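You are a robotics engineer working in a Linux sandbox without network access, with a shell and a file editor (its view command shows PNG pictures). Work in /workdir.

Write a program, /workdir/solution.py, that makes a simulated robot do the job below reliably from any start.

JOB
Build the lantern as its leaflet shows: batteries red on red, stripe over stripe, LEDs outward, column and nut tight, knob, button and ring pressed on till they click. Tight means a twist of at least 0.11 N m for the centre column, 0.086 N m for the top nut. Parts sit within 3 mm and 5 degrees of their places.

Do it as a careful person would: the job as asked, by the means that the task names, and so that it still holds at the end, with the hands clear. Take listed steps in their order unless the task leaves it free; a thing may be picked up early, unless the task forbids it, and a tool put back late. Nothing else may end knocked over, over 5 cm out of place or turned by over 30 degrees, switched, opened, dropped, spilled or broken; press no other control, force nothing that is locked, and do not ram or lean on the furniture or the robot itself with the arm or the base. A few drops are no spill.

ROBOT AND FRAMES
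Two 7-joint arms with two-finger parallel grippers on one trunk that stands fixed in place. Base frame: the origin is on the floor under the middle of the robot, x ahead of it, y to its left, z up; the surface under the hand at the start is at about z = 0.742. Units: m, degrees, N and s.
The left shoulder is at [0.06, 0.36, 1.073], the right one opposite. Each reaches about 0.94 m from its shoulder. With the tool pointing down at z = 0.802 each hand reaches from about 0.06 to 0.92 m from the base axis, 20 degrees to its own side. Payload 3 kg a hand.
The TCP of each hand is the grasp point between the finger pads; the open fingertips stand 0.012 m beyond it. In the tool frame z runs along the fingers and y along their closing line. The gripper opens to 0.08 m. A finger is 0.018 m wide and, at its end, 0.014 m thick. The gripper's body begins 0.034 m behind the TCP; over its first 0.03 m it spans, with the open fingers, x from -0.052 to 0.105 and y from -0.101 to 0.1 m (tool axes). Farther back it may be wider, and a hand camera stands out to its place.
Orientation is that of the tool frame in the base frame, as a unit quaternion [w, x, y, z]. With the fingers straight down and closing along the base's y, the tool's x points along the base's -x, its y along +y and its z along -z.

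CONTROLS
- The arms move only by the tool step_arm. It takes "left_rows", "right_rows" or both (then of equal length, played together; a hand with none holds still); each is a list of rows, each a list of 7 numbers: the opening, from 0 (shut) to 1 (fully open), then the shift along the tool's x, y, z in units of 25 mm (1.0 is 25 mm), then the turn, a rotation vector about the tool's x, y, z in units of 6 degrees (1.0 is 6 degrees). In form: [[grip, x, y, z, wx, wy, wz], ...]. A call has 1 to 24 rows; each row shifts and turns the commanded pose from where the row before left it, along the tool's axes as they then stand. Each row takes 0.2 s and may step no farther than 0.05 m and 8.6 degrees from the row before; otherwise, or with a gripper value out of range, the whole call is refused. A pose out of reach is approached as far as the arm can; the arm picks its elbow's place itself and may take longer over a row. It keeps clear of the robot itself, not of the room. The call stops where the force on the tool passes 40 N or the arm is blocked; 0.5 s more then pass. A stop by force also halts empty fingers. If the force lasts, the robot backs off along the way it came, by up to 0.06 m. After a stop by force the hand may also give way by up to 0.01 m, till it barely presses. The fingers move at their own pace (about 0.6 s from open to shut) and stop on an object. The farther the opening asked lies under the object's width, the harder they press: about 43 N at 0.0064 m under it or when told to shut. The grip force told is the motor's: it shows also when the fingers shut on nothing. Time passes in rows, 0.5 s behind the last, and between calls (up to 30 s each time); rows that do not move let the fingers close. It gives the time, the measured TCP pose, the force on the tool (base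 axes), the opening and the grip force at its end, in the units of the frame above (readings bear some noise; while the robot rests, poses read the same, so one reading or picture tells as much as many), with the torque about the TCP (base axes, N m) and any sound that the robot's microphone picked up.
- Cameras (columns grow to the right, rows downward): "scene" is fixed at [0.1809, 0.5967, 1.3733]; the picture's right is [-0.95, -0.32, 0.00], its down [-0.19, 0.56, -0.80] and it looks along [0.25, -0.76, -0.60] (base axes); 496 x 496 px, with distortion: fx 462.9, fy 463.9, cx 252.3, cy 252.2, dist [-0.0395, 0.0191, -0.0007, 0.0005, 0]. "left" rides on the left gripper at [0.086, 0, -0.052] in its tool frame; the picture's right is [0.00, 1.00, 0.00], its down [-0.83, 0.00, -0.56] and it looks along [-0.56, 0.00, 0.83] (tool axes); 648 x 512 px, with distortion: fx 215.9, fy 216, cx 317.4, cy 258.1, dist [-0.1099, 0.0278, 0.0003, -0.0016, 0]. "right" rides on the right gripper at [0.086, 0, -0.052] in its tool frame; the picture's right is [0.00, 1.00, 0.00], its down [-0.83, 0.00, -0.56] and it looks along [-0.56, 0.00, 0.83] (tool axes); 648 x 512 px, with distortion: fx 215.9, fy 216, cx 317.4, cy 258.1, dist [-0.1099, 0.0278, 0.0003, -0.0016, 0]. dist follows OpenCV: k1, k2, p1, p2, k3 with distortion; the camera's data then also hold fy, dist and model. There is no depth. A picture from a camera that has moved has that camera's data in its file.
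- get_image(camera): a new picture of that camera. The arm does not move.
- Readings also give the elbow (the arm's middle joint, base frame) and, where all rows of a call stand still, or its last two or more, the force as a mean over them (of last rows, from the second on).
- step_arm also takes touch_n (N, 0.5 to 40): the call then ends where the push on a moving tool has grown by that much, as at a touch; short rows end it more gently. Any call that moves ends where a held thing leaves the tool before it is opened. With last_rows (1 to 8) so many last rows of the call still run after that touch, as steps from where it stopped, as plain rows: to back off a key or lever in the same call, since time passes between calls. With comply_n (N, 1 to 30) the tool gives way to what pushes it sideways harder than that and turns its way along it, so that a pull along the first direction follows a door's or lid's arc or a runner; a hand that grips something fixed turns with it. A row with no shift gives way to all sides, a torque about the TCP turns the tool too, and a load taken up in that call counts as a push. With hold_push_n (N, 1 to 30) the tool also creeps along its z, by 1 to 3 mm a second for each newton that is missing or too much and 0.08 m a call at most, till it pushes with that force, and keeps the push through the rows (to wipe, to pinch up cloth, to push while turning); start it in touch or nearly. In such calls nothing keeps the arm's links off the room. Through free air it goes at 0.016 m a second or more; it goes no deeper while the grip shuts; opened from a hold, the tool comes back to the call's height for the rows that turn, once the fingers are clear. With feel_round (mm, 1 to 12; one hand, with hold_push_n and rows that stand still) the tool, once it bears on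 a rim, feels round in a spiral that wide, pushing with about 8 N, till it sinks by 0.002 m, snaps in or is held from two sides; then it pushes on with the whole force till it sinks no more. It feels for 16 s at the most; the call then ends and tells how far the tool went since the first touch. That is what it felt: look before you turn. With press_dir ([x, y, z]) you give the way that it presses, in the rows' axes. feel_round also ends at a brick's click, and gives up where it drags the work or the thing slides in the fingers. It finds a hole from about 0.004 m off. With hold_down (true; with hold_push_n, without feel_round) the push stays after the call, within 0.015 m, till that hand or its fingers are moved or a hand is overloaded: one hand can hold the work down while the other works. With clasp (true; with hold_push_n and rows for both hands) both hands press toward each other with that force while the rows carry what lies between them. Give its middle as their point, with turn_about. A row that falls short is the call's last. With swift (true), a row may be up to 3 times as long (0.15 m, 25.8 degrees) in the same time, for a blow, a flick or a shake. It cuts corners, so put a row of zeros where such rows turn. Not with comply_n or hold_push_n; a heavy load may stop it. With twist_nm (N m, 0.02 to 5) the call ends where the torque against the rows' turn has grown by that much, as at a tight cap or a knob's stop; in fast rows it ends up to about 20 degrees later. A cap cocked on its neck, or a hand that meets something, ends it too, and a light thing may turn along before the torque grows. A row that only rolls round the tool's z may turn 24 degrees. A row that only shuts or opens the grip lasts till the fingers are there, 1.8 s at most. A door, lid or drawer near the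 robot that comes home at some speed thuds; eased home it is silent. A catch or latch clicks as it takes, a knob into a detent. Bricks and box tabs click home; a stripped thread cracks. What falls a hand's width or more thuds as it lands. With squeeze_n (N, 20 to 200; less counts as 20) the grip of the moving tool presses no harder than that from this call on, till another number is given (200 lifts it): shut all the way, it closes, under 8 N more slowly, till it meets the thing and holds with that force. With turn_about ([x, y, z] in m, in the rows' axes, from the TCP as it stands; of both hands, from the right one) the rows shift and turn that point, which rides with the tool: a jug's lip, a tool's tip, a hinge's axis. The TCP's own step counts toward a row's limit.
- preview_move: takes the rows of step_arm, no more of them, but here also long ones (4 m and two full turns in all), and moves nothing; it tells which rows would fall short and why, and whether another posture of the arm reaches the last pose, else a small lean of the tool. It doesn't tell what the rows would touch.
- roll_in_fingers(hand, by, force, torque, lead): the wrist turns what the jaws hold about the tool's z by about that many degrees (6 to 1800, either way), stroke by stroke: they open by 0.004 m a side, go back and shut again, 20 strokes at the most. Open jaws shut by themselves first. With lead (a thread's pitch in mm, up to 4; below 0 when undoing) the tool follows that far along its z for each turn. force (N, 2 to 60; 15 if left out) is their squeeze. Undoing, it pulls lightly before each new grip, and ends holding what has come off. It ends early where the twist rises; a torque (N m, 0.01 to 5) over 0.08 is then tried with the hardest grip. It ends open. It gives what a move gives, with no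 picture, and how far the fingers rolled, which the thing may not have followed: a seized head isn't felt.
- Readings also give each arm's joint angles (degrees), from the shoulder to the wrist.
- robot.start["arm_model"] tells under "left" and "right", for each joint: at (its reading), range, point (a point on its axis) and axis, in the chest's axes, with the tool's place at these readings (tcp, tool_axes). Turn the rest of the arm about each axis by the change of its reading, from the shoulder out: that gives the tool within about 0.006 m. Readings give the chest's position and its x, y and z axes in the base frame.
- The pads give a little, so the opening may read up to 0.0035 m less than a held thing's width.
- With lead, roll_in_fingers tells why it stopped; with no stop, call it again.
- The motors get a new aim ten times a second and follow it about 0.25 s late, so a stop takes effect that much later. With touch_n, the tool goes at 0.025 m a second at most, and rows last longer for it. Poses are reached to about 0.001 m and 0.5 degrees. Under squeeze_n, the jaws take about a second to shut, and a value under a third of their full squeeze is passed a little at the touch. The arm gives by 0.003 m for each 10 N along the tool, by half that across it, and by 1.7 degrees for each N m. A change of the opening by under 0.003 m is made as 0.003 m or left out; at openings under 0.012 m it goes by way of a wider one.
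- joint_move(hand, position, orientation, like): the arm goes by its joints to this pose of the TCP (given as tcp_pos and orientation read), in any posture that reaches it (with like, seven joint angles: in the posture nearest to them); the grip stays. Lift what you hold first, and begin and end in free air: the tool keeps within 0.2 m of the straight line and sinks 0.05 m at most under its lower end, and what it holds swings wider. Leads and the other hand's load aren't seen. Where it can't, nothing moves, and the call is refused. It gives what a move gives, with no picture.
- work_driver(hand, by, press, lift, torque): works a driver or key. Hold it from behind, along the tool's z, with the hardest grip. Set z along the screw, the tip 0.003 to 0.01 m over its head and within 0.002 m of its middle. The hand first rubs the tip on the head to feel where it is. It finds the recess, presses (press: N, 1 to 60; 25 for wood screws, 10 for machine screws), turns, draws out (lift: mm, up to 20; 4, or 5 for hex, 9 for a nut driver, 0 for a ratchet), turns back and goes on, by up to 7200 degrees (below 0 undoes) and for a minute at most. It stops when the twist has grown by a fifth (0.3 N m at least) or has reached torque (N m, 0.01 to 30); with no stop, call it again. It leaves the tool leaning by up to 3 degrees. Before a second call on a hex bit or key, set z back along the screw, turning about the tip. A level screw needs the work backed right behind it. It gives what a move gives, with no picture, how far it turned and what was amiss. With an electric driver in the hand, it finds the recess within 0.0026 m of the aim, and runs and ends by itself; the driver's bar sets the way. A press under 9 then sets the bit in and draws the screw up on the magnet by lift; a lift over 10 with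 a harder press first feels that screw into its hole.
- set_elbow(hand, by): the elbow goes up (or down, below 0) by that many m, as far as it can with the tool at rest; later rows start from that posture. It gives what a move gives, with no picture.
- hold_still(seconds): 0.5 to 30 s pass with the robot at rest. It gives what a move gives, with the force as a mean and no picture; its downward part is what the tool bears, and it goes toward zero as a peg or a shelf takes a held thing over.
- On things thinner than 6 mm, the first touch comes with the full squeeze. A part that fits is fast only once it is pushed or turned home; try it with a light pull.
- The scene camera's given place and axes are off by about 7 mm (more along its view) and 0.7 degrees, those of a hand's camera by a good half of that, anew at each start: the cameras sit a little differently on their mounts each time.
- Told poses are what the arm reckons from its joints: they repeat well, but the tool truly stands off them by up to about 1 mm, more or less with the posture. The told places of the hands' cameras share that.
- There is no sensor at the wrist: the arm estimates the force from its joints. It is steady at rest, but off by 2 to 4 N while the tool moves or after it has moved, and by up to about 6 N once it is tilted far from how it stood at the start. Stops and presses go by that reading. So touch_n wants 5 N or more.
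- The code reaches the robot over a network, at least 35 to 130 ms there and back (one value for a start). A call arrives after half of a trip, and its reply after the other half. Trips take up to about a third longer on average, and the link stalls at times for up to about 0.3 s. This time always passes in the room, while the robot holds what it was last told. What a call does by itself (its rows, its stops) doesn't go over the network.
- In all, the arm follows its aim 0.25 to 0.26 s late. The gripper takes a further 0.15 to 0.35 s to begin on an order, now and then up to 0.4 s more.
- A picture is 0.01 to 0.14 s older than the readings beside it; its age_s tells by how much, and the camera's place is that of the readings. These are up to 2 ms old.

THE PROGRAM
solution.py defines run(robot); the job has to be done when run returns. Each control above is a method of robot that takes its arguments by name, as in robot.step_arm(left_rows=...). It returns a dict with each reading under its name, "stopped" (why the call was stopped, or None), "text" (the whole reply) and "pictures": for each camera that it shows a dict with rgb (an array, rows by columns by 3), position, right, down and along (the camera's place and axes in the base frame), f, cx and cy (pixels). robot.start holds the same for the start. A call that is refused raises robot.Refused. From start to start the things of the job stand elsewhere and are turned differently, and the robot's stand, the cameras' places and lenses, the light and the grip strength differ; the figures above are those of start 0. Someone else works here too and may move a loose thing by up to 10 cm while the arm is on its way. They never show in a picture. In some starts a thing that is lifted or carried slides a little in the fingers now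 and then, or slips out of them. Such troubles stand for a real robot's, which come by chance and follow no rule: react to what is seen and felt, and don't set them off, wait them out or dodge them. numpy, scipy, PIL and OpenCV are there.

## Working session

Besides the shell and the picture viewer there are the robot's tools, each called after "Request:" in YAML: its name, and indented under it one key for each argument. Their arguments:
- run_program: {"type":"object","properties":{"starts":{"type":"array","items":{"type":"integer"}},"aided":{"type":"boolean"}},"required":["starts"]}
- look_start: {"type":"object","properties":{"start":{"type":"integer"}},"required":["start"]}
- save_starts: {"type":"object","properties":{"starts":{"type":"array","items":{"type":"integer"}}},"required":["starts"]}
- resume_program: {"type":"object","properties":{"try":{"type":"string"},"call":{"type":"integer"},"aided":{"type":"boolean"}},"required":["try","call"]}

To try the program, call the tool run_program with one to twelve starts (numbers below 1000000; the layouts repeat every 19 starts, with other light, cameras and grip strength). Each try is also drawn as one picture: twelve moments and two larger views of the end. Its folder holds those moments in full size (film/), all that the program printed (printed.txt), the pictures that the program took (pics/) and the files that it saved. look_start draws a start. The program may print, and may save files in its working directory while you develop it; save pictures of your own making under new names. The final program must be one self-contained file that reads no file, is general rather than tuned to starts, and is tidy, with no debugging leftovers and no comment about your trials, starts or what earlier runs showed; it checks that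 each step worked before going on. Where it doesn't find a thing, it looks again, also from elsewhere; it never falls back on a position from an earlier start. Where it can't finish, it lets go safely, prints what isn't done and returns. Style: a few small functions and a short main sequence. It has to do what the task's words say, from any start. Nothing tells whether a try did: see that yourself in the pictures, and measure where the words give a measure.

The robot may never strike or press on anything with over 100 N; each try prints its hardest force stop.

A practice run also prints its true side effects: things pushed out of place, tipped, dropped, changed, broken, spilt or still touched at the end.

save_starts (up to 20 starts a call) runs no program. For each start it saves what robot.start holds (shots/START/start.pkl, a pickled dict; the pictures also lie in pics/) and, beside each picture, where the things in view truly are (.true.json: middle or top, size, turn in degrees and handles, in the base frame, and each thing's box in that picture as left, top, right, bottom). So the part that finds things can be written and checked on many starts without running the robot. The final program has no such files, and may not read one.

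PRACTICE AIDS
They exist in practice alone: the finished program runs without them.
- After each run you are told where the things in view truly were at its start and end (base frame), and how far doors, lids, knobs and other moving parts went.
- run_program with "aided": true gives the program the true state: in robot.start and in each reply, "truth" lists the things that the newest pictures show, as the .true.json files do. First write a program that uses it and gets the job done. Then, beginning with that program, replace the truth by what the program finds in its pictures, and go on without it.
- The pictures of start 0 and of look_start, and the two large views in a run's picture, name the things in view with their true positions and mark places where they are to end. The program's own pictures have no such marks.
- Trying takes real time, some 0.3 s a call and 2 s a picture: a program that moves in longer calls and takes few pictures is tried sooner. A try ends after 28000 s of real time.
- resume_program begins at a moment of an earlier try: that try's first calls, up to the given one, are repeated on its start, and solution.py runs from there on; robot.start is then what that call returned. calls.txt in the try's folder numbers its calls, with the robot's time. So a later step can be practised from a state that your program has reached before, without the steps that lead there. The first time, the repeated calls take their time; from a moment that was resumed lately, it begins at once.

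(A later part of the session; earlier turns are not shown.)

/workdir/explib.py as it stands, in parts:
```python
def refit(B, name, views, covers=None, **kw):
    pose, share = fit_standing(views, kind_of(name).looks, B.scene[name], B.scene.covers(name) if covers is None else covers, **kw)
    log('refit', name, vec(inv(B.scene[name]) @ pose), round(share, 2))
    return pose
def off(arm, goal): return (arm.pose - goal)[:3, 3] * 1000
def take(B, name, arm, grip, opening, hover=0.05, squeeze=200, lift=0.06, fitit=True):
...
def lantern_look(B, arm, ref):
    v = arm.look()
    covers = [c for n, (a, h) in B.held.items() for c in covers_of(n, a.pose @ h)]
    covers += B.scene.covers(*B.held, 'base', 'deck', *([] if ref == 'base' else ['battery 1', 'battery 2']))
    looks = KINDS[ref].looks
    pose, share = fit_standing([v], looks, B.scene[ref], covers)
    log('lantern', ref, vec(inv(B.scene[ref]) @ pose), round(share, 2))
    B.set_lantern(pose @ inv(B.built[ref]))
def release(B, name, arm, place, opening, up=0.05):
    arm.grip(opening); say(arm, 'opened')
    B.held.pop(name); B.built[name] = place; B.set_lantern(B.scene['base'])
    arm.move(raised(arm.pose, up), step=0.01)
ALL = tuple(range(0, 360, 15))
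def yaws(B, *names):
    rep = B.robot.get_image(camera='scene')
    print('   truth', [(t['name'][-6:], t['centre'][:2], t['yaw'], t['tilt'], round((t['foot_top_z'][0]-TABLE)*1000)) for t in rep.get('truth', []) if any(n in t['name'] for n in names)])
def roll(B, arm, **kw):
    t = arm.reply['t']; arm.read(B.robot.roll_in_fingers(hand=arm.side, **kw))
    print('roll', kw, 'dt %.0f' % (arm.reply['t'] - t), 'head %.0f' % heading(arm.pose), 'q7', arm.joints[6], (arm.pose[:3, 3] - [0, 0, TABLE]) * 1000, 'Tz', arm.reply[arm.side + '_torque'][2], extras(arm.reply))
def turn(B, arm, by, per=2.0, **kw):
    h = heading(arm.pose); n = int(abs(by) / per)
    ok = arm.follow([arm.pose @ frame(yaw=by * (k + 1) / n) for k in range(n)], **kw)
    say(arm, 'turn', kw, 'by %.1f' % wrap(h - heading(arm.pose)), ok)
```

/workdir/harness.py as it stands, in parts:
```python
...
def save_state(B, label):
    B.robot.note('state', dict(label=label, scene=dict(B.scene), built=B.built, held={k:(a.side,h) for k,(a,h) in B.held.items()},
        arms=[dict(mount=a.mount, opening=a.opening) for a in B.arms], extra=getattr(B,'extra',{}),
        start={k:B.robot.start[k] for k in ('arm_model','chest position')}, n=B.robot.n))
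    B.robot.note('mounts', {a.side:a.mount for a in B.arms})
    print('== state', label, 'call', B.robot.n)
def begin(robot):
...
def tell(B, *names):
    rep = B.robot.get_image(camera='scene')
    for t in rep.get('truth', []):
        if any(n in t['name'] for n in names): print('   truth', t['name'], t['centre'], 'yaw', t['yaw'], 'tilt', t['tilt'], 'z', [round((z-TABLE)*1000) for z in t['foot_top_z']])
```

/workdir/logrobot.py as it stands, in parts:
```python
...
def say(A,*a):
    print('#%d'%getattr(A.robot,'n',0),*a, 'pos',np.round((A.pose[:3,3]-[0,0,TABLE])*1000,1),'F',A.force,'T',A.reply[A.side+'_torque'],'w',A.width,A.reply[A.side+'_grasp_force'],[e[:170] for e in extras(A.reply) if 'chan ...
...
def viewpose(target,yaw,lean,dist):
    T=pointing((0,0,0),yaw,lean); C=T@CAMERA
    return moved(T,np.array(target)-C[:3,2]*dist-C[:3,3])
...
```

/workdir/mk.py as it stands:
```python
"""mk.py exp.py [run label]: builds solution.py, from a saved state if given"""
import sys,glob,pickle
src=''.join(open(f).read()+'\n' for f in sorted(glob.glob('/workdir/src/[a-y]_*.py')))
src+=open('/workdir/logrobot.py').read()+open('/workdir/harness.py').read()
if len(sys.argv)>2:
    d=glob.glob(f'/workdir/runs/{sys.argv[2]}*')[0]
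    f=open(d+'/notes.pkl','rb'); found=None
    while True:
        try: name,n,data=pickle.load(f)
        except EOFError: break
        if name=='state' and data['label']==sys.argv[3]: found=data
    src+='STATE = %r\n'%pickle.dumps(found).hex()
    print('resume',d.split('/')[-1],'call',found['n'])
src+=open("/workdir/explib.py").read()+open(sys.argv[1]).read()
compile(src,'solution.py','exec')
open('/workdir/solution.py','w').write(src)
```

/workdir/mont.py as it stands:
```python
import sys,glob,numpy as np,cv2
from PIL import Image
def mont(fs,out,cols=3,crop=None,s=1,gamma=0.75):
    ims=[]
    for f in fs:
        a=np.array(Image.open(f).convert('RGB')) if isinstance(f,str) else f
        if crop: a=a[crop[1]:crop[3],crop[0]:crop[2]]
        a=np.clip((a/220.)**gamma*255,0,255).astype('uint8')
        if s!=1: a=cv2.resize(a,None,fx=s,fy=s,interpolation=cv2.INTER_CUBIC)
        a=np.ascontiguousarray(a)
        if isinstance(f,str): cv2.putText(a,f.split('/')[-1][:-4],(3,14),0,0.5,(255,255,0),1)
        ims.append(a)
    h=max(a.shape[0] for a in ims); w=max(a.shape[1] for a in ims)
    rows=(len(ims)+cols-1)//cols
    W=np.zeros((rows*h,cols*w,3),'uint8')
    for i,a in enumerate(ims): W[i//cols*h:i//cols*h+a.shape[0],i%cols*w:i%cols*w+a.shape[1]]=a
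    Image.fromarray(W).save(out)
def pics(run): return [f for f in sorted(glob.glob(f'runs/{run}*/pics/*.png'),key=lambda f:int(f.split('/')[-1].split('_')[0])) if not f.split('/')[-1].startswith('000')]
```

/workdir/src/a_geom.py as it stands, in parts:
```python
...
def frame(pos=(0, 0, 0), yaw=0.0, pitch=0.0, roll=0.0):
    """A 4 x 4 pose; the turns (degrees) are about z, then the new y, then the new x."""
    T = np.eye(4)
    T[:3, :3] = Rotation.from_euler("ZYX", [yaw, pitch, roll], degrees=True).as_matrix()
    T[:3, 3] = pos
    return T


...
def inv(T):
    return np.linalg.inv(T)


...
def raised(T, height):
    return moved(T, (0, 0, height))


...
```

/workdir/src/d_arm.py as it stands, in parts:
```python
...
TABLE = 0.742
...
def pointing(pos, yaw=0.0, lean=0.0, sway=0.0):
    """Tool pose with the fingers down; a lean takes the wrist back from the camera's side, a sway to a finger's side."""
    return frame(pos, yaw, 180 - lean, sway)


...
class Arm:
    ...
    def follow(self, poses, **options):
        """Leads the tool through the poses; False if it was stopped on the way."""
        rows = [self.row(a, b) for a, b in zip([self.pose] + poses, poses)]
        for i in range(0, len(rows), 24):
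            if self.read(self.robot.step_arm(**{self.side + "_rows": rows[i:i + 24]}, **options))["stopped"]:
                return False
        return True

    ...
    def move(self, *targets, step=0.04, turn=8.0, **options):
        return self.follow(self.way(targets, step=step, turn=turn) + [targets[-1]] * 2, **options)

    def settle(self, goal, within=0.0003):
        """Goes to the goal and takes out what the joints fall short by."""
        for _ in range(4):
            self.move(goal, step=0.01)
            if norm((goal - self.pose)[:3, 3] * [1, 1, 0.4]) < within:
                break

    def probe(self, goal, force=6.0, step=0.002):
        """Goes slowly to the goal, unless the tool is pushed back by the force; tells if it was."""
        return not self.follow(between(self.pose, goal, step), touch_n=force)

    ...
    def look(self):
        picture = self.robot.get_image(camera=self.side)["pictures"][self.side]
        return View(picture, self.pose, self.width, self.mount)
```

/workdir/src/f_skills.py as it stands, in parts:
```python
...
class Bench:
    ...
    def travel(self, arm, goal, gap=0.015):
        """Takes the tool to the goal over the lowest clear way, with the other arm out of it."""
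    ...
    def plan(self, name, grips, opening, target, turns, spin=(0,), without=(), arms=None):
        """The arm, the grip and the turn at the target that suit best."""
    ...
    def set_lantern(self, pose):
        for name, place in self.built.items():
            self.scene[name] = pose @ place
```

```bash
cd /workdir && head -12 runs/017_start17/printed.txt | cut -c1-330 && python3 -c "
from mont import *
p=pics('017'); p=[f for f in p if 'scene' not in f]; mont(p[-3:],'tmp/a.png',3,(220,220,420,500),2.5)"
```

```text
#288 palm True pos [519.6 -94.3 148.3] F [-0.3 -3.8  1.7] T [0.01, 0.0, 0.02] w 0.0236 0.0 
#290 hex pos [519.2 -94.7 148.4] F [ 2.2 -3.4  1.7] T [-0.03, -0.01, -0.04] w 0.0122 28.5 
   truth [('n base', [0.519, -0.095], 31.0, 0, 0), ('column', [0.518, -0.095], -72.0, 0, 7)]
== state hex call 292
#293 push pos [519.6 -94.6 148.3] F [-2.9 -5.9 12.9] T [0.0, 0.07, -0.02] w 0.0122 28.0 
#294 turn {'hold_push_n': 14, 'twist_nm': 0.05} by 5.3 False pos [519.6 -94.5 148.3] F [ 0.1 -0.4  1.4] T [0.04, -0.01, -0.03] w 0.0122 28.0 ['stopped in row 5 (right hand): the torque grew by the amount asked; the commanded pose is now the measured one']
   truth [('n base', [0.519, -0.095], 32.0, 0, 0), ('column', [0.519, -0.095], -78.0, 0, 7)]
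#296 turn {'hold_push_n': 14} by -2.1 True pos [519.7 -94.5 148.3] F [-2.9 -2.6  9. ] T [0.0, 0.14, -0.2] w 0.012 28.1 
#297 turn {'hold_push_n': 14, 'twist_nm': 0.1} by 0.6 False pos [519.6 -94.5 148.3] F [-0.9 -2.2  0.9] T [0.11, -0.13, -0.15] w 0.012 28.5 ['stopped in row 2 (right hand): the torque grew by the amount asked; the commanded pose is now the measured one']
   truth [('n base', [0.519, -0.095], 32.0, 0, 0), ('column', [0.519, -0.095], -77.0, 0, 7)]
#299 turn {'hold_push_n': 14} by -2.1 True pos [519.9 -94.2 148.3] F [-6.6 -7.1 13.3] T [0.21, -0.02, -0.12] w 0.012 27.9 
#300 turn {'hold_push_n': 14, 'twist_nm': 0.1} by 3.7 False pos [519.7 -94.4 148.2] F [-0.8 -2.   0.5] T [0.18, -0.04, 0.04] w 0.012 28.3 ['stopped in row 3 (right hand): the torque grew by the amount asked; the commanded pose is now the measured one']
```

View /workdir/tmp/a.png

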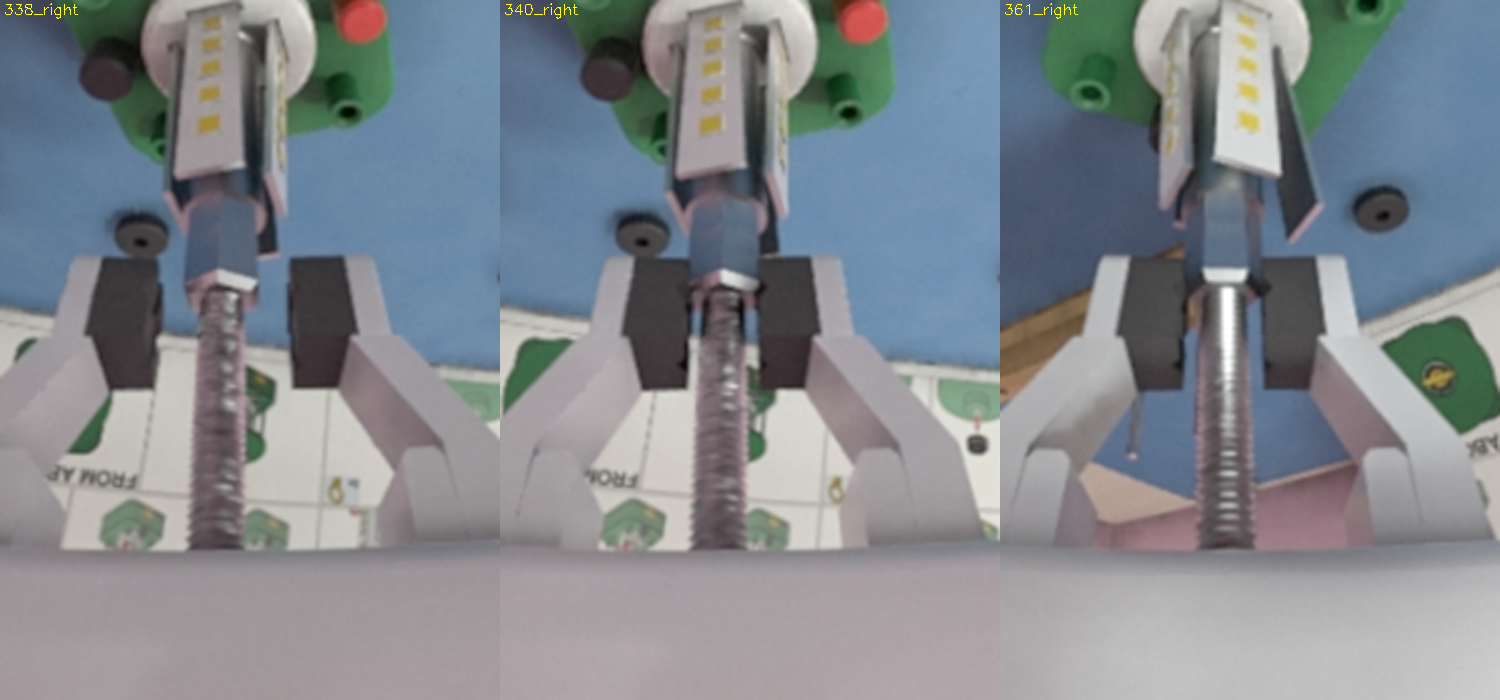

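```bash
cd /workdir && cat > e7.py <<'E'
def run(robot):
    B = begin(robot); arm = B.arms[1]
    arm.follow([arm.pose] * 4, hold_push_n=14)
    turn(B, arm, 46, hold_push_n=14, twist_nm=0.2); yaws(B, 'column', 'base')
    B.set_lantern(frame((*arm.pose[:2, 3], TABLE), 32))
    release(B, 'column', arm, frame((0, 0, 0.007)), 0.03, 0.06); lantern_look(B, arm, 'deck'); save_state(B, 'column')
    for name, h, op, z in (('retainer', 0.019, 0.065, 0.109), ('globe', 0.091, 0.075, 0.046)):
        place = frame((0, 0, z))
        arm, grip, a, b = B.plan(name, [pointing((0, 0, h))], op, raised(B.scene['base'] @ place, 0.035), ALL, ALL)
        B.scene[name] = B.scene[name] @ frame(yaw=a); place = place @ frame(yaw=b)
        take(B, name, arm, grip, op + 0.005, lift=0.05, squeeze=20); tell(B, name)
        goal = lambda: B.scene['base'] @ place @ inv(B.held[name][1])
        B.travel(arm, raised(goal(), 0.205 - z))
        lantern_look(B, arm, 'deck')
        arm.settle(raised(goal(), 0.19 - z)); say(arm, 'over', off(arm, goal())); save_state(B, name + ' over')
        hit = arm.probe(raised(goal(), -0.004), 6, 0.002); say(arm, 'in', hit, off(arm, goal()))
        arm.look(); tell(B, name); save_state(B, name + ' in')
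        release(B, name, arm, place, op, 0.05); arm.look(); tell(B, name, 'base'); save_state(B, name)
E
python3 mk.py e7.py 017 hex
```

```text
resume 017_start17 call 292
```

Request:
resume_program:
  try: "017_start17"
  call: 292
  aided: true

```text
start 17: the program ran to its end; ended at 718 s after 52 calls; force stops 0; side effects: none; picture: runs/018_start17/film.png
truly, at the start (base frame, m): lantern base middle [0.517, -0.094, 0.752], turned 40.0 degrees; battery middle [0.698, 0.176, 0.759], turned -100.0 degrees; battery middle [0.492, -0.22, 0.759], turned 138.0 degrees; lantern deck middle [0.481, 0.153, 0.768], turned 136.0 degrees; led board middle [0.641, 0.268, 0.783], turned -90.0 degrees; led board middle [0.639, 0.226, 0.783], turned -90.0 degrees; led board middle [0.639, 0.184, 0.783], turned -90.0 degrees; led board middle [0.639, 0.142, 0.783], turned -90.0 degrees; guard rod middle [0.665, -0.21, 0.794], turned -90.0 degrees; guard rod middle [0.665, -0.252, 0.794], turned -90.0 degrees; guard rod middle [0.665, -0.294, 0.794], turned -90.0 degrees; guard rod middle [0.665, -0.336, 0.794], turned -90.0 degrees; board retainer middle [0.367, -0.21, 0.749], turned 106.0 degrees; clear globe middle [0.607, -0.413, 0.788], turned 100.0 degrees; lantern hood middle [0.403, -0.413, 0.756], turned 104.0 degrees; dimmer knob middle [0.693, 0.03, 0.749], turned 35.0 degrees
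truly, at the end (base frame, m): lantern base middle [0.519, -0.095, 0.752], turned 31.0 degrees; lantern deck middle [0.519, -0.095, 0.778], turned 31.0 degrees; led board middle [0.508, -0.102, 0.827], turned -59.0 degrees; led board middle [0.532, -0.086, 0.827], turned 121.0 degrees; led board middle [0.512, -0.083, 0.827], turned -149.0 degrees; guard rod middle [0.665, -0.21, 0.794], turned -90.0 degrees; guard rod middle [0.665, -0.252, 0.794], turned -90.0 degrees; guard rod middle [0.665, -0.294, 0.794], turned -90.0 degrees; guard rod middle [0.665, -0.336, 0.794], turned -90.0 degrees; board retainer middle [0.519, -0.095, 0.863], turned 122.0 degrees; clear globe middle [0.519, -0.094, 0.834], turned 144.0 degrees; lantern hood middle [0.403, -0.413, 0.756], turned 104.0 degrees; dimmer knob middle [0.539, -0.129, 0.795], turned 23.0 degrees; switch button middle [0.498, -0.06, 0.795], turned 93.0 degrees; centre column middle [0.519, -0.095, 0.837], turned -87.0 degrees; top nut middle [0.675, -0.1, 0.748], turned -59.0 degrees
 148.5] F [ 0.8 -2.1  0.4] T [0.0, 0.15, 0.06] w 0.03 0.0 
lantern deck [-1.15  0.8   0.    0.    0.   -0.62] 0.77
== state column call 298
plan retainer left 1.37 [  0.   0.  19.   0. 180.   0.] (300, 285)
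refit retainer [-1.29 -1.44  0.    0.    0.    1.35] 0.95
#304 down False off [ 0.2   0.02 -0.2 ] pos [ 366.6 -209.8   18.8] F [-1.1  0.6 -0.4] T [-0.19, -0.25, 0.09] w 0.0695 0.0 
#305 grip pos [ 366.6 -209.7   18.7] F [-1.1  0.6 -0.4] T [-0.18, -0.25, 0.1] w 0.0486 17.7 
#306 lifted pos [ 366.6 -209.9   68.2] F [ 1.   2.5 -1.1] T [-0.35, -0.03, 0.15] w 0.0486 18.3 
   truth board retainer [0.367, -0.21, 0.798] yaw 106.0 tilt 0 z [49, 64]
lantern deck [-0.23  1.35  0.    0.    0.   -0.26] 0.93
#314 over [-0.17  0.04 80.7 ] pos [517.5 -93.5 208.4] F [0.6 2.  0. ] T [-0.24, -0.08, 0.12] w 0.0486 17.6 
== state retainer over call 314
#316 in True [ 0.13 -0.76 20.4 ] pos [517.8 -94.3 148.1] F [ 1.1 -0.2  0.9] T [0.16, 0.15, 0.28] w 0.0486 18.3 
   truth board retainer [0.519, -0.095, 0.879] yaw 121.0 tilt 0 z [129, 144]
== state retainer in call 318
#319 opened pos [517.8 -94.3 148.1] F [ 1.2 -0.3  0.4] T [0.17, 0.16, 0.29] w 0.0646 0.1 
   truth lantern base [0.519, -0.095, 0.752] yaw 31.0 tilt 0 z [0, 20]
   truth board retainer [0.518, -0.095, 0.863] yaw 122.0 tilt 0 z [114, 128]
== state retainer call 322
plan globe right 1.38 [  0.   0.  91.   0. 180.   0.] (345, 0)
refit globe [-0.02 -0.24  0.    0.    0.   -2.19] 0.77
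#328 down False off [-0.23 -0.13  0.2 ] pos [ 607.1 -412.9   91.2] F [-0.5 -2.8  0.5] T [0.17, -0.06, 0.16] w 0.08 0.1 
#329 grip pos [ 607.1 -412.8   91.2] F [-0.7 -2.7  0.5] T [0.17, -0.09, 0.18] w 0.0576 16.7 
#330 lifted pos [ 606.7 -413.2  140.2] F [-2.2 -2.7  0.7] T [0.15, -0.15, 0.0] w 0.0576 16.1 
   truth clear globe [0.607, -0.413, 0.837] yaw 100.0 tilt 0 z [49, 141]
lantern deck [ 1.23 -1.86  0.    0.    0.    0.08] 0.74
#335 over [  0.03  -0.06 144.1 ] pos [519.4 -94.9 281.3] F [-1.  -1.7  0.5] T [-0.03, -0.19, 0.0] w 0.0576 16.1 
== state globe over call 335
#338 in True [-0.57  0.44 11.2 ] pos [518.8 -94.4 148.4] F [-3.1 -2.7  0.1] T [0.25, -0.27, -0.1] w 0.0576 16.7 
   truth clear globe [0.519, -0.094, 0.845] yaw 144.0 tilt 0 z [57, 149]
== state globe in call 340
#341 opened pos [518.8 -94.4 148.4] F [-3.  -2.5  0.1] T [0.24, -0.27, -0.09] w 0.0747 0.0 
   truth lantern base [0.519, -0.095, 0.752] yaw 31.0 tilt 0 z [0, 20]
   truth clear globe [0.519, -0.094, 0.834] yaw 144.0 tilt 0 z [46, 138]
== state globe call 344
```

```bash
cd /workdir && head -22 runs/018_start17/printed.txt | cut -c1-200 && python3 -c "
from mont import *
p=pics('018'); p=[f for f in p if 'scene' not in f]; mont(p[-10:],'tmp/a.png',5,(170,100,470,460),1.25)"
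```

```text
#294 turn {'hold_push_n': 14, 'twist_nm': 0.2} by 15.5 False pos [519.8 -94.8 148.4] F [ 1.4 -2.   0.5] T [-0.01, 0.12, 0.07] w 0.0122 28.0 ['stopped in row 9 (right hand): the torque grew by the amou
   truth [('n base', [0.519, -0.095], 31.0, 0, 0), ('column', [0.519, -0.095], -87.0, 0, 7)]
#296 opened pos [519.8 -94.8 148.5] F [ 0.8 -2.1  0.4] T [0.0, 0.15, 0.06] w 0.03 0.0 
lantern deck [-1.15  0.8   0.    0.    0.   -0.62] 0.77
== state column call 298
plan retainer left 1.37 [  0.   0.  19.   0. 180.   0.] (300, 285)
refit retainer [-1.29 -1.44  0.    0.    0.    1.35] 0.95
#304 down False off [ 0.2   0.02 -0.2 ] pos [ 366.6 -209.8   18.8] F [-1.1  0.6 -0.4] T [-0.19, -0.25, 0.09] w 0.0695 0.0 
#305 grip pos [ 366.6 -209.7   18.7] F [-1.1  0.6 -0.4] T [-0.18, -0.25, 0.1] w 0.0486 17.7 
#306 lifted pos [ 366.6 -209.9   68.2] F [ 1.   2.5 -1.1] T [-0.35, -0.03, 0.15] w 0.0486 18.3 
   truth board retainer [0.367, -0.21, 0.798] yaw 106.0 tilt 0 z [49, 64]
lantern deck [-0.23  1.35  0.    0.    0.   -0.26] 0.93
#314 over [-0.17  0.04 80.7 ] pos [517.5 -93.5 208.4] F [0.6 2.  0. ] T [-0.24, -0.08, 0.12] w 0.0486 17.6 
== state retainer over call 314
#316 in True [ 0.13 -0.76 20.4 ] pos [517.8 -94.3 148.1] F [ 1.1 -0.2  0.9] T [0.16, 0.15, 0.28] w 0.0486 18.3 
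   truth board retainer [0.519, -0.095, 0.879] yaw 121.0 tilt 0 z [129, 144]
== state retainer in call 318
#319 opened pos [517.8 -94.3 148.1] F [ 1.2 -0.3  0.4] T [0.17, 0.16, 0.29] w 0.0646 0.1 
   truth lantern base [0.519, -0.095, 0.752] yaw 31.0 tilt 0 z [0, 20]
   truth board retainer [0.518, -0.095, 0.863] yaw 122.0 tilt 0 z [114, 128]
== state retainer call 322
plan globe right 1.38 [  0.   0.  91.   0. 180.   0.] (345, 0)
```

View /workdir/tmp/a.png

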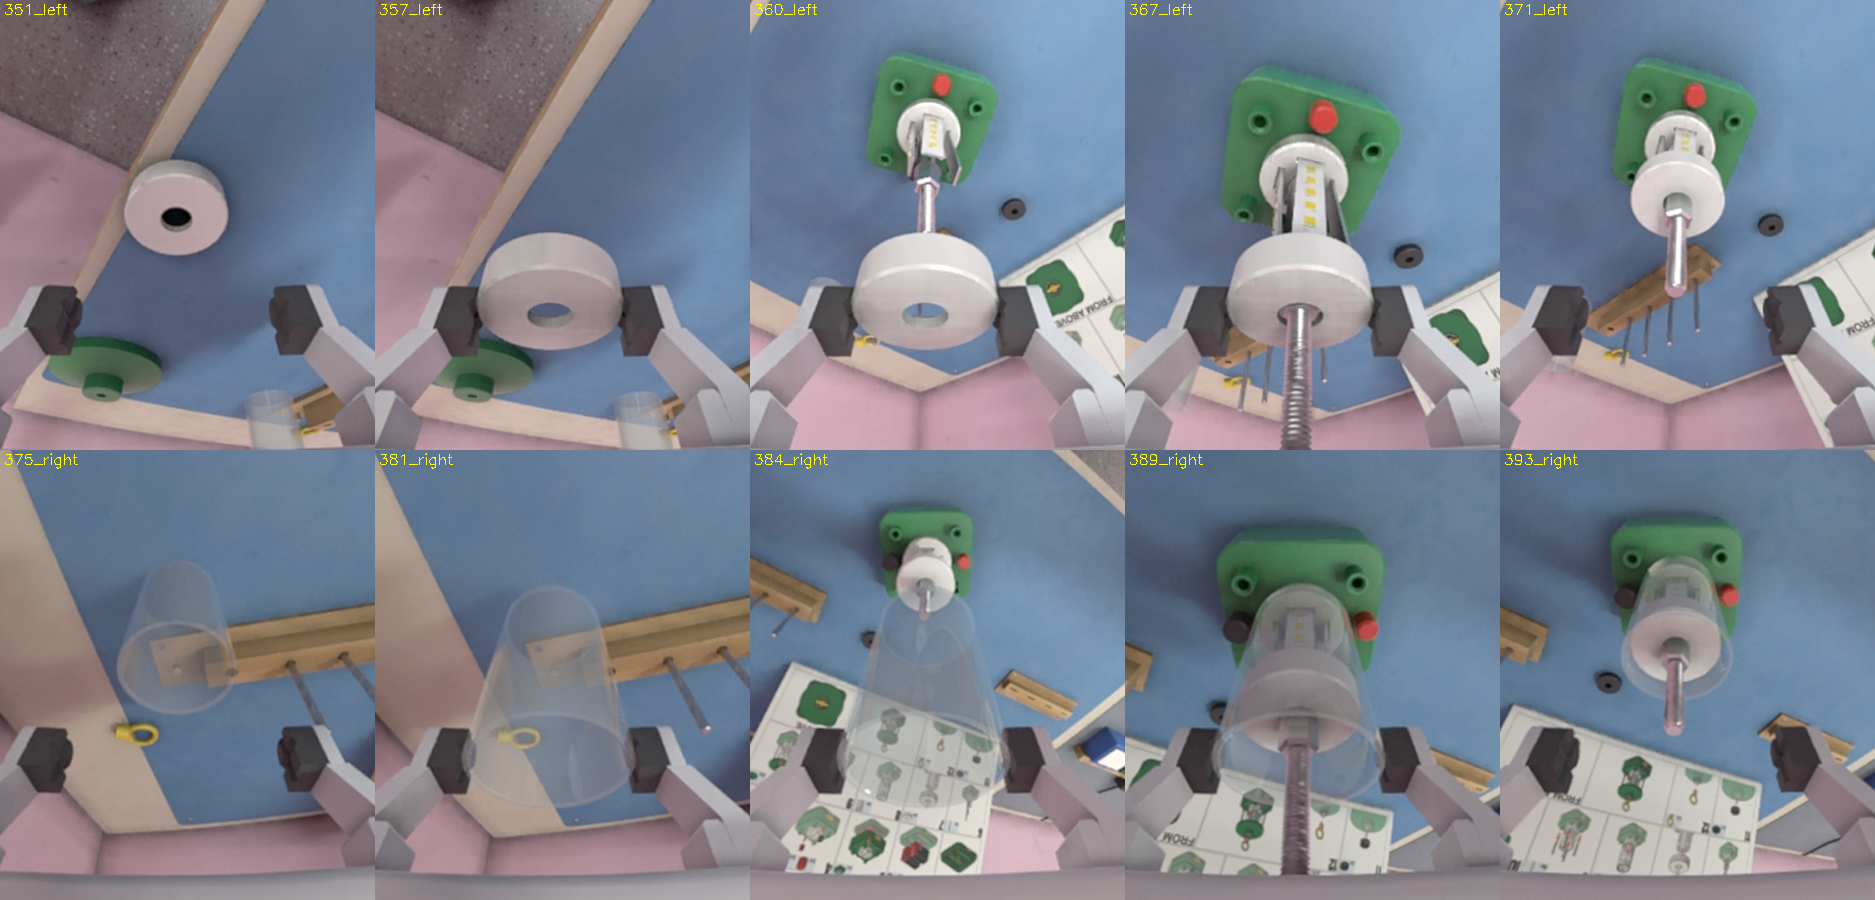

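```bash
cd /workdir && cat >> explib.py <<'E'
def underside(B, arm):
    other = [a for a in B.arms if a is not arm][0]; s = arm.chain.sign
    arm.move(raised(arm.pose, 1.1 - arm.pose[2, 3]), pointing((0.5, -0.09 * s, 1.12), 70 * s, 50))
    other.move(pointing((0.5, 0.2 * s, 1.1), -70 * s, 60), pointing((0.51, 0.04 * s, 1.07), -70 * s, 65)); other.look()
    other.move(pointing((0.5, 0.2 * s, 1.1), -70 * s, 60), other.home); arm.move(pointing((0.5, -0.09 * s, 1.12), 40 * s))
E
cat > e8.py <<'E'
def run(robot):
    B = begin(robot)
    B.built['retainer'] = frame((0, 0, 0.114)); B.set_lantern(B.scene['base'])
    for k in range(4):
        name = f'rod {k+1}'; place = frame(yaw=90 * k) @ frame((0.031, 0.031, 0.048), 45)
        arm, grip, a, b = B.plan(name, [pointing((0, 0, 0.085))], 0.014, B.scene['base'] @ place, ALL, ALL, without=('deck',))
        B.scene[name] = B.scene[name] @ frame(yaw=a); place = place @ frame(yaw=b)
        take(B, name, arm, grip, 0.022, lift=0.05)
        goal = lambda: B.scene['base'] @ place @ inv(B.held[name][1])
        B.travel(arm, raised(goal(), 0.05))
        lantern_look(B, arm, 'deck'); save_state(B, name + ' over')
        arm.move(raised(goal(), 0.03)); arm.settle(raised(goal(), 0.018))
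        hit = arm.probe(raised(goal(), -0.008), 6, 0.001); say(arm, 'in', hit, off(arm, goal()))
        release(B, name, arm, place, 0.016)
    arm.look(); tell(B, 'rod'); save_state(B, 'rods')
    name = 'hood'; place = frame((0, 0, 0.132))
    arm, grip, a, b = B.plan(name, [pointing((0, 0, 0.030))], 0.05, B.scene['base'] @ place, ALL, ALL)
    B.scene[name] = B.scene[name] @ frame(yaw=a); place = place @ frame(yaw=b)
    take(B, name, arm, grip, 0.055, lift=0.05); underside(B, arm)
    goal = lambda: B.scene['base'] @ place @ inv(B.held[name][1])
    B.travel(arm, raised(goal(), 0.07) @ frame((-0.07, 0, 0)))
    lantern_look(B, arm, 'deck'); arm.move(raised(goal(), 0.07))
    arm.settle(raised(goal(), 0.055)); say(arm, 'over', off(arm, goal())); save_state(B, name + ' over')
    hit = arm.probe(raised(goal(), -0.008), 6, 0.0015); say(arm, 'in', hit, off(arm, goal()))
    arm.look(); tell(B, name); save_state(B, name + ' in')
    release(B, name, arm, place, 0.05, 0.05); arm.look(); tell(B, name, 'base', 'rod'); save_state(B, name)
E
python3 mk.py e8.py 018 globe
```

```text
resume 018_start17 call 344
```

Request:
resume_program:
  try: "018_start17"
  call: 344
  aided: true

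```text
start 17: the program ran to its end; ended at 912 s after 107 calls; force stops 0; side effects: none; picture: runs/019_start17/film.png
truly, at the start (base frame, m): lantern base middle [0.517, -0.094, 0.752], turned 40.0 degrees; battery middle [0.698, 0.176, 0.759], turned -100.0 degrees; battery middle [0.492, -0.22, 0.759], turned 138.0 degrees; lantern deck middle [0.481, 0.153, 0.768], turned 136.0 degrees; led board middle [0.641, 0.268, 0.783], turned -90.0 degrees; led board middle [0.639, 0.226, 0.783], turned -90.0 degrees; led board middle [0.639, 0.184, 0.783], turned -90.0 degrees; led board middle [0.639, 0.142, 0.783], turned -90.0 degrees; guard rod middle [0.665, -0.21, 0.794], turned -90.0 degrees; guard rod middle [0.665, -0.252, 0.794], turned -90.0 degrees; guard rod middle [0.665, -0.294, 0.794], turned -90.0 degrees; guard rod middle [0.665, -0.336, 0.794], turned -90.0 degrees; board retainer middle [0.367, -0.21, 0.749], turned 106.0 degrees; clear globe middle [0.607, -0.413, 0.788], turned 100.0 degrees; lantern hood middle [0.403, -0.413, 0.756], turned 104.0 degrees; dimmer knob middle [0.693, 0.03, 0.749], turned 35.0 degrees
truly, at the end (base frame, m): lantern base middle [0.519, -0.095, 0.752], turned 31.0 degrees; lantern deck middle [0.519, -0.095, 0.778], turned 31.0 degrees; led board middle [0.508, -0.101, 0.827], turned -59.0 degrees; led board middle [0.526, -0.106, 0.827], turned 31.0 degrees; led board middle [0.532, -0.086, 0.827], turned 121.0 degrees; led board middle [0.512, -0.083, 0.827], turned -149.0 degrees; guard rod middle [0.529, -0.052, 0.834], turned -89.0 degrees; guard rod middle [0.665, -0.252, 0.794], turned -90.0 degrees; guard rod middle [0.509, -0.137, 0.834], turned 106.0 degrees; guard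 rod middle [0.561, -0.105, 0.834], turned -103.0 degrees; board retainer middle [0.519, -0.095, 0.863], turned 122.0 degrees; clear globe middle [0.519, -0.094, 0.834], turned 144.0 degrees; lantern hood middle [0.519, -0.095, 0.887], turned 135.0 degrees; switch button middle [0.498, -0.06, 0.795], turned 93.0 degrees; centre column middle [0.519, -0.095, 0.837], turned -87.0 degrees; top nut middle [0.675, -0.1, 0.748], turned -59.0 degrees
53 28.3 
#400 opened pos [ 509.6 -136.6  131.2] F [-1.9 -0.5  1.1] T [-0.12, -0.29, 0.0] w 0.0163 0.2 
plan rod 4 right 1.0 [  0.   0.  85.   0. 180.   0.] (0, 0)
refit rod rack [ 0.03 -1.93  0.    0.    0.    0.04] 0.93
#409 down False off [ 0.2   0.39 -0.4 ] pos [ 666.  -336.    90.6] F [-0.2 -0.9  0.8] T [-0.04, -0.04, -0.26] w 0.0222 0.0 
#410 grip pos [ 666.  -336.    90.7] F [-0.3 -1.   0.9] T [-0.03, -0.04, -0.26] w 0.0061 27.9 
#411 lifted pos [ 666.1 -336.1  140.5] F [-1.  -3.8  0.8] T [0.31, -0.08, 0.0] w 0.0061 28.3 
lantern deck [ 0.4   0.12  0.    0.    0.   -0.04] 0.93
== state rod 4 over call 414
#420 in True [ 0.28  0.07 12.1 ] pos [ 562.2 -104.   144.8] F [-1.1 -1.2  1.4] T [0.02, -0.12, 0.12] w 0.0061 28.3 
#421 opened pos [ 562.2 -103.9  144.8] F [-1.2 -1.1  1.5] T [0.02, -0.12, 0.12] w 0.016 0.1 
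   truth guard rod [0.529, -0.052, 0.834] yaw -89.0 tilt 0 z [46, 137]
   truth guard rod [0.665, -0.252, 0.794] yaw -90.0 tilt 0 z [6, 97]
   truth guard rod [0.509, -0.137, 0.834] yaw 106.0 tilt 0 z [46, 137]
   truth guard rod [0.561, -0.105, 0.834] yaw -103.0 tilt 0 z [46, 137]
== state rods call 424
plan hood right 0.2 [  0.   0.  30.   0. 180.   0.] (0, 0)
refit hood [0.55 0.9  0.   0.   0.   2.02] 0.64
#431 down False off [-0.17 -0.19  0.1 ] pos [ 404.2 -412.2   30.1] F [-0.2 -0.9  1.1] T [0.03, 0.07, 0.11] w 0.0549 0.0 
#432 grip pos [ 404.4 -412.    30.4] F [-1.6 -2.2  3.2] T [0.22, 0.05, 0.05] w 0.0344 28.1 
#433 lifted pos [ 404.1 -411.9   79.6] F [-1.9 -3.2 -1. ] T [0.19, -0.18, -0.06] w 0.0344 28.3 
lantern deck [-0.22 -0.42  0.    0.    0.   -0.01] 0.99
#443 over [-0.1   0.03 55.2 ] pos [519.  -94.4 217.6] F [-0.6 -3.8  1.3] T [0.19, -0.02, -0.02] w 0.0344 27.6 
== state hood over call 443
#445 in True [ 0.8   0.33 -1.4 ] pos [519.9 -94.1 161. ] F [-0.2 -3.  -0.2] T [0.24, 0.04, 0.08] w 0.0344 28.2 
   truth lantern hood [0.519, -0.095, 0.887] yaw 135.0 tilt 0 z [131, 159]
== state hood in call 447
#448 opened pos [519.9 -94.  160.9] F [-0.1 -3.  -0.5] T [0.21, 0.03, 0.09] w 0.0503 0.1 
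   truth lantern base [0.519, -0.095, 0.752] yaw 31.0 tilt 0 z [0, 20]
   truth guard rod [0.529, -0.052, 0.834] yaw -89.0 tilt 0 z [46, 137]
   truth guard rod [0.665, -0.252, 0.794] yaw -90.0 tilt 0 z [6, 97]
   truth guard rod [0.509, -0.137, 0.834] yaw 106.0 tilt 0 z [46, 137]
   truth guard rod [0.561, -0.105, 0.834] yaw -103.0 tilt 0 z [46, 137]
   truth lantern hood [0.519, -0.095, 0.887] yaw 135.0 tilt 0 z [131, 159]
== state hood call 451
```

```bash
cd /workdir && grep -E "plan|refit|lantern| in |grip" runs/019_start17/printed.txt | head -20 | cut -c1-150 && python3 -c "
from mont import *
p=pics('019'); p=[f for f in p if 'scene' not in f]; mont(p[-10:],'tmp/a.png',5,(140,60,500,460),1.05)"
```

```text
plan rod 1 right 0.99 [  0.   0.  85.   0. 180.   0.] (75, 0)
refit rod rack [-0.78 -0.96  0.    0.    0.   -0.  ] 0.92
#352 grip pos [ 665.2 -209.3   91.1] F [ 1.4 -3.5  1.1] T [0.16, 0.11, -0.04] w 0.0053 28.1 
lantern deck [-0.16  0.45  0.    0.    0.    0.07] 0.88
#361 in True [-0.04  0.54 -1.9 ] pos [529.6 -51.1 131.2] F [-1.4 -0.4  0.6] T [-0.02, -0.03, 0.06] w 0.0051 27.8 
plan rod 2 right 0.93 [  0.   0.  85.   0. 180.   0.] (75, 0)
refit rod rack [-0.71 12.39  0.    0.    0.    0.02] 0.9
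#369 grip pos [ 665.  -237.9   91.1] F [-0.6 -2.5 -0.4] T [0.13, -0.03, -0.13] w 0.0 20.3 
lantern deck [-0.05 -0.11  0.    0.    0.   -0.02] 0.94
#378 in False [-0.31 -0.02 -9.1 ] pos [476.1 -84.2 124. ] F [-1.8 -2.6  0.5] T [0.14, -0.3, 0.06] w 0.0 20.7 
plan rod 3 right 0.37 [  0.   0.  85.   0. 180.   0.] (75, 15)
refit rod rack [-0.36 -1.33  0.    0.    0.    0.07] 0.94
#389 grip pos [ 664.8 -294.    91.1] F [-0.3 -2.5  1.4] T [0.19, -0.05, -0.07] w 0.0055 27.6 
lantern deck [-0.25  0.37  0.    0.    0.    0.03] 0.93
#399 in True [ 0.71 -0.09 -1.9 ] pos [ 509.6 -136.6  131.2] F [-2.1 -0.5  1.2] T [-0.13, -0.29, 0.0] w 0.0053 28.3 
plan rod 4 right 1.0 [  0.   0.  85.   0. 180.   0.] (0, 0)
refit rod rack [ 0.03 -1.93  0.    0.    0.    0.04] 0.93
#410 grip pos [ 666.  -336.    90.7] F [-0.3 -1.   0.9] T [-0.03, -0.04, -0.26] w 0.0061 27.9 
lantern deck [ 0.4   0.12  0.    0.    0.   -0.04] 0.93
#420 in True [ 0.28  0.07 12.1 ] pos [ 562.2 -104.   144.8] F [-1.1 -1.2  1.4] T [0.02, -0.12, 0.12] w 0.0061 28.3 
```

View /workdir/tmp/a.png

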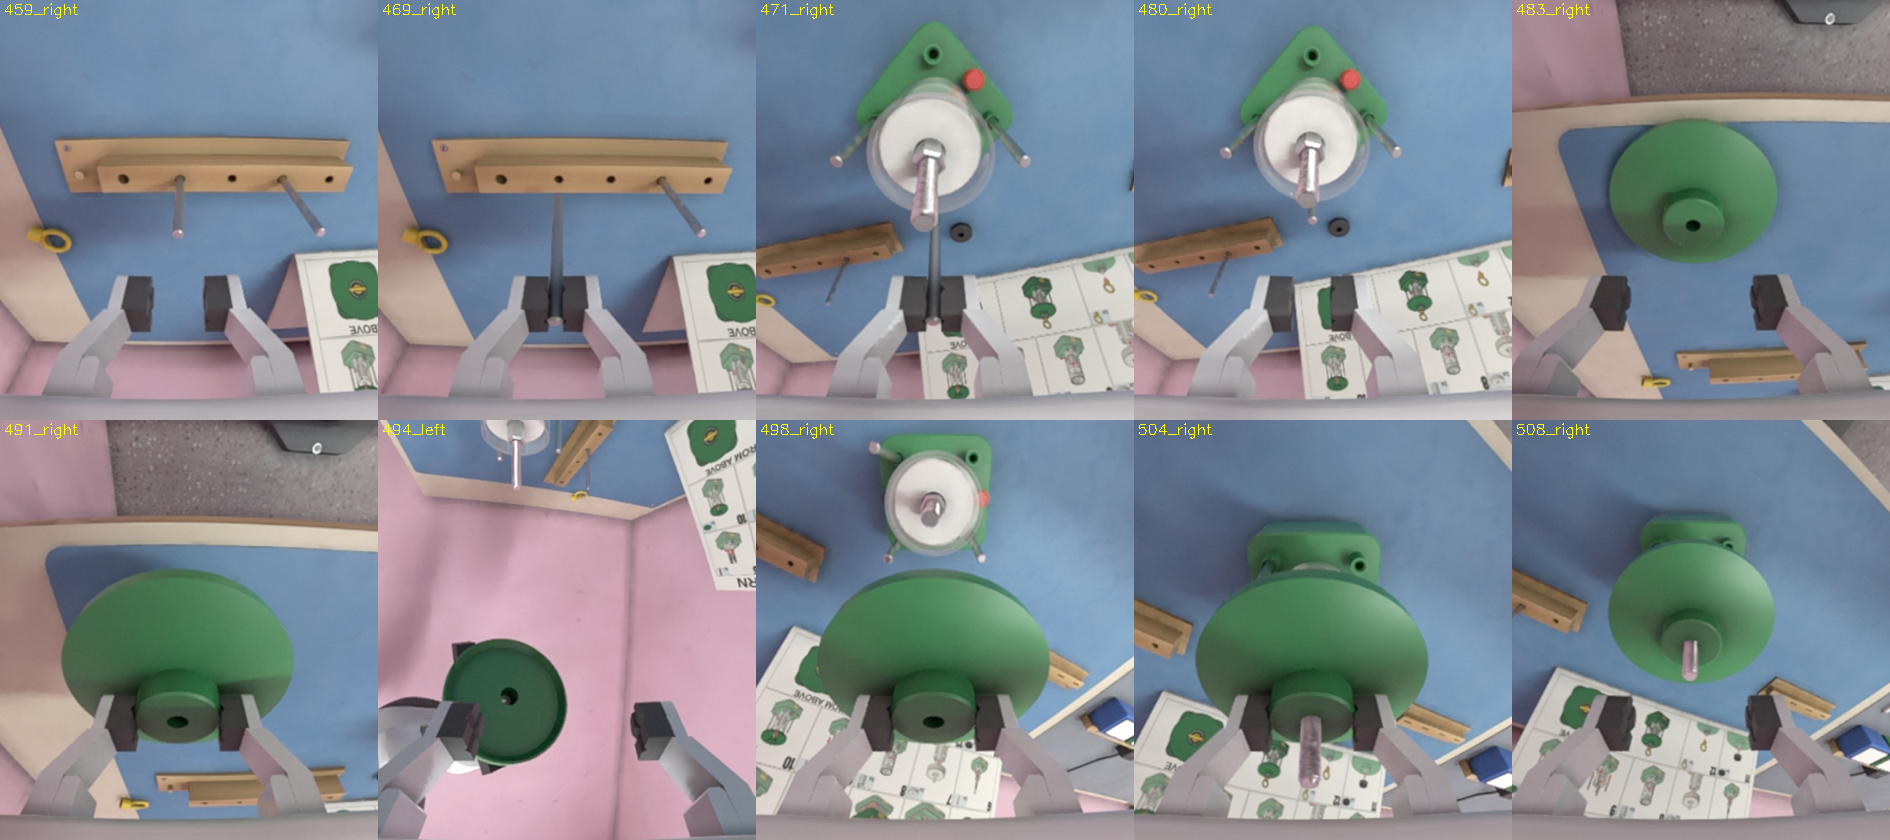

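```bash
cd /workdir && cat > e9.py <<'E'
def run(robot):
    B = begin(robot)
    B.built['hood'] = frame((0, 0, 0.131)); B.set_lantern(B.scene['base'])
    name = 'nut'; place = frame((0, 0, 0.159))
    arm, grip, a, b = B.plan(name, [pointing((0, 0, 0.014))], 0.04, B.scene['base'] @ place, ALL, ALL)
    B.scene[name] = B.scene[name] @ frame(yaw=a); place = place @ frame(yaw=b)
    take(B, name, arm, grip, 0.045, lift=0.05); underside(B, arm)
    goal = lambda: B.scene['base'] @ place @ inv(B.held[name][1])
    B.travel(arm, raised(goal(), 0.05))
    lantern_look(B, arm, 'deck'); B.scene['hood'] = refit(B, 'hood', [arm.look()], [])
    arm.settle(raised(goal(), 0.03)); say(arm, 'over', off(arm, goal())); save_state(B, name + ' over')
    hit = arm.probe(raised(goal(), -0.002), 6, 0.001); say(arm, 'in', hit, off(arm, goal()))
    arm.look(); save_state(B, name + ' in')
    for k in range(12):
        roll(B, arm, by=1800, force=15, torque=0.05, lead=1.25)
        if k in (0, 1): arm.look()
        if 'stopped:' in arm.reply['text']: break
    arm.look(); yaws(B, 'nut', 'base', 'column'); save_state(B, 'nut seated')
    arm.grip(0)
    for tq in (0.1, 0.15, 0.2):
        arm.follow([arm.pose] * 4, hold_push_n=12)
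        turn(B, arm, 46, hold_push_n=12, twist_nm=tq); yaws(B, 'nut', 'base', 'column')
    release(B, name, arm, place, 0.045, 0.05); arm.look(); save_state(B, 'nut')
    arm = B.arms[1]; arm.opening = 0.08
    for yaw, lean in ((0, 0), (60, -20), (120, 0), (100, 25)):
        B.travel(arm, viewpose(B.scene['ring'][:3, 3], yaw, lean, 0.13 if lean <= 0 else 0.15)); arm.look()
E
python3 mk.py e9.py 019 hood
```

```text
resume 019_start17 call 451
```

Request:
resume_program:
  try: "019_start17"
  call: 451
  aided: true

```text
start 17: the program crashed; ended at 1029 s after 53 calls; force stops 0; side effects: none; picture: runs/020_start17/film.png
truly, at the start (base frame, m): lantern base middle [0.517, -0.094, 0.752], turned 40.0 degrees; battery middle [0.698, 0.176, 0.759], turned -100.0 degrees; battery middle [0.492, -0.22, 0.759], turned 138.0 degrees; lantern deck middle [0.481, 0.153, 0.768], turned 136.0 degrees; led board middle [0.641, 0.268, 0.783], turned -90.0 degrees; led board middle [0.639, 0.226, 0.783], turned -90.0 degrees; led board middle [0.639, 0.184, 0.783], turned -90.0 degrees; led board middle [0.639, 0.142, 0.783], turned -90.0 degrees; guard rod middle [0.665, -0.21, 0.794], turned -90.0 degrees; guard rod middle [0.665, -0.252, 0.794], turned -90.0 degrees; guard rod middle [0.665, -0.294, 0.794], turned -90.0 degrees; guard rod middle [0.665, -0.336, 0.794], turned -90.0 degrees; board retainer middle [0.367, -0.21, 0.749], turned 106.0 degrees; clear globe middle [0.607, -0.413, 0.788], turned 100.0 degrees; lantern hood middle [0.403, -0.413, 0.756], turned 104.0 degrees; dimmer knob middle [0.693, 0.03, 0.749], turned 35.0 degrees
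truly, at the end (base frame, m): lantern base middle [0.519, -0.095, 0.752], turned 31.0 degrees; lantern deck middle [0.519, -0.095, 0.778], turned 31.0 degrees; led board middle [0.508, -0.102, 0.827], turned -59.0 degrees; led board middle [0.526, -0.106, 0.827], turned 31.0 degrees; led board middle [0.532, -0.087, 0.827], turned 121.0 degrees; led board middle [0.512, -0.084, 0.827], turned -149.0 degrees; guard rod middle [0.53, -0.052, 0.834], turned -89.0 degrees; guard rod middle [0.665, -0.252, 0.794], turned -90.0 degrees; guard rod middle [0.508, -0.137, 0.834], turned 106.0 degrees; guard rod middle [0.561, -0.106, 0.834], turned -104.0 degrees; board retainer middle [0.518, -0.095, 0.863], turned 122.0 degrees; clear globe middle [0.519, -0.095, 0.834], turned 144.0 degrees; lantern hood middle [0.519, -0.096, 0.887], turned 135.0 degrees; dimmer knob middle [0.539, -0.129, 0.795], turned 22.0 degrees; switch button middle [0.498, -0.061, 0.795], turned 93.0 degrees; centre column middle [0.519, -0.095, 0.837], turned -87.0 degrees
0.0285 27.6 ['hardest press of base, trunk or arm so far: 45 N']
== state nut in call 478
roll {'by': 1800, 'force': 15, 'torque': 0.05, 'lead': 1.25} dt 24 head -84 q7 -22.9 [516.8 -94.8 195.5] Tz 0.0 ['hardest press of base, trunk or arm so far: 45 N', 'fingers rolled: 220.0', 'strokes: 2', 'stopped: the grip shut on nothing']
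   truth [('n base', [0.518, -0.095], 31.0, 0, 0), ('column', [0.518, -0.095], -87.0, 0, 7), ('op nut', [0.518, -0.095], 82.0, 0, 166)]
== state nut seated call 482
#485 turn {'hold_push_n': 12, 'twist_nm': 0.1} by 2.2 False pos [516.9 -94.9 194.9] F [-2.2  2.7  2.8] T [-0.23, -0.45, 0.12] w 0.0 15.8 ['hardest press of base, trunk or arm so far: 45 N', 'stopped in row 3 (left hand): the torque grew by the amount asked; the commanded pose is now the measured one']
   truth [('n base', [0.518, -0.095], 31.0, 0, 0), ('column', [0.518, -0.095], -87.0, 0, 7), ('op nut', [0.518, -0.095], 82.0, 0, 166)]
#488 turn {'hold_push_n': 12, 'twist_nm': 0.15} by 45.8 True pos [517.5 -95.9 194.6] F [-1.8  3.  12.3] T [-0.15, -0.07, 0.11] w 0.0 14.6 ['hardest press of base, trunk or arm so far: 45 N']
   truth [('n base', [0.519, -0.095], 31.0, 0, 0), ('column', [0.519, -0.095], -87.0, 0, 7), ('op nut', [0.519, -0.095], 82.0, 0, 166)]
#491 turn {'hold_push_n': 12, 'twist_nm': 0.2} by 28.0 False pos [517.2 -95.6 194.7] F [-1.5  1.3  0.1] T [-0.18, -0.34, 0.28] w 0.0 15.1 ['hardest press of base, trunk or arm so far: 45 N', 'stopped in row 15 (left hand): the torque grew by the amount asked; the commanded pose is now the measured one']
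   truth [('n base', [0.519, -0.095], 31.0, 0, 0), ('column', [0.519, -0.095], -87.0, 0, 7), ('op nut', [0.519, -0.095], 82.0, 0, 166)]
#493 opened pos [517.1 -95.6 194.7] F [-1.5  0.8 -1. ] T [-0.19, -0.33, 0.28] w 0.045 0.1 ['hardest press of base, trunk or arm so far: 45 N']
== state nut call 495
Traceback (most recent call last):
  File "solution.py", line 850, in run
    B.travel(arm, viewpose(B.scene['ring'][:3, 3], yaw, lean, 0.13 if lean <= 0 else 0.15)); arm.look()
    ~~~~~~~~^^^^^^^^^^^^^^^^^^^^^^^^^^^^^^^^^^^^^^^^^^^^^^^^^^^^^^^^^^^^^^^^^^^^^^^^^^^^^^^
  File "solution.py", line 692, in travel
    raise Trouble("the arm was stopped on its way")
<run_path>.Trouble: the arm was stopped on its way
```

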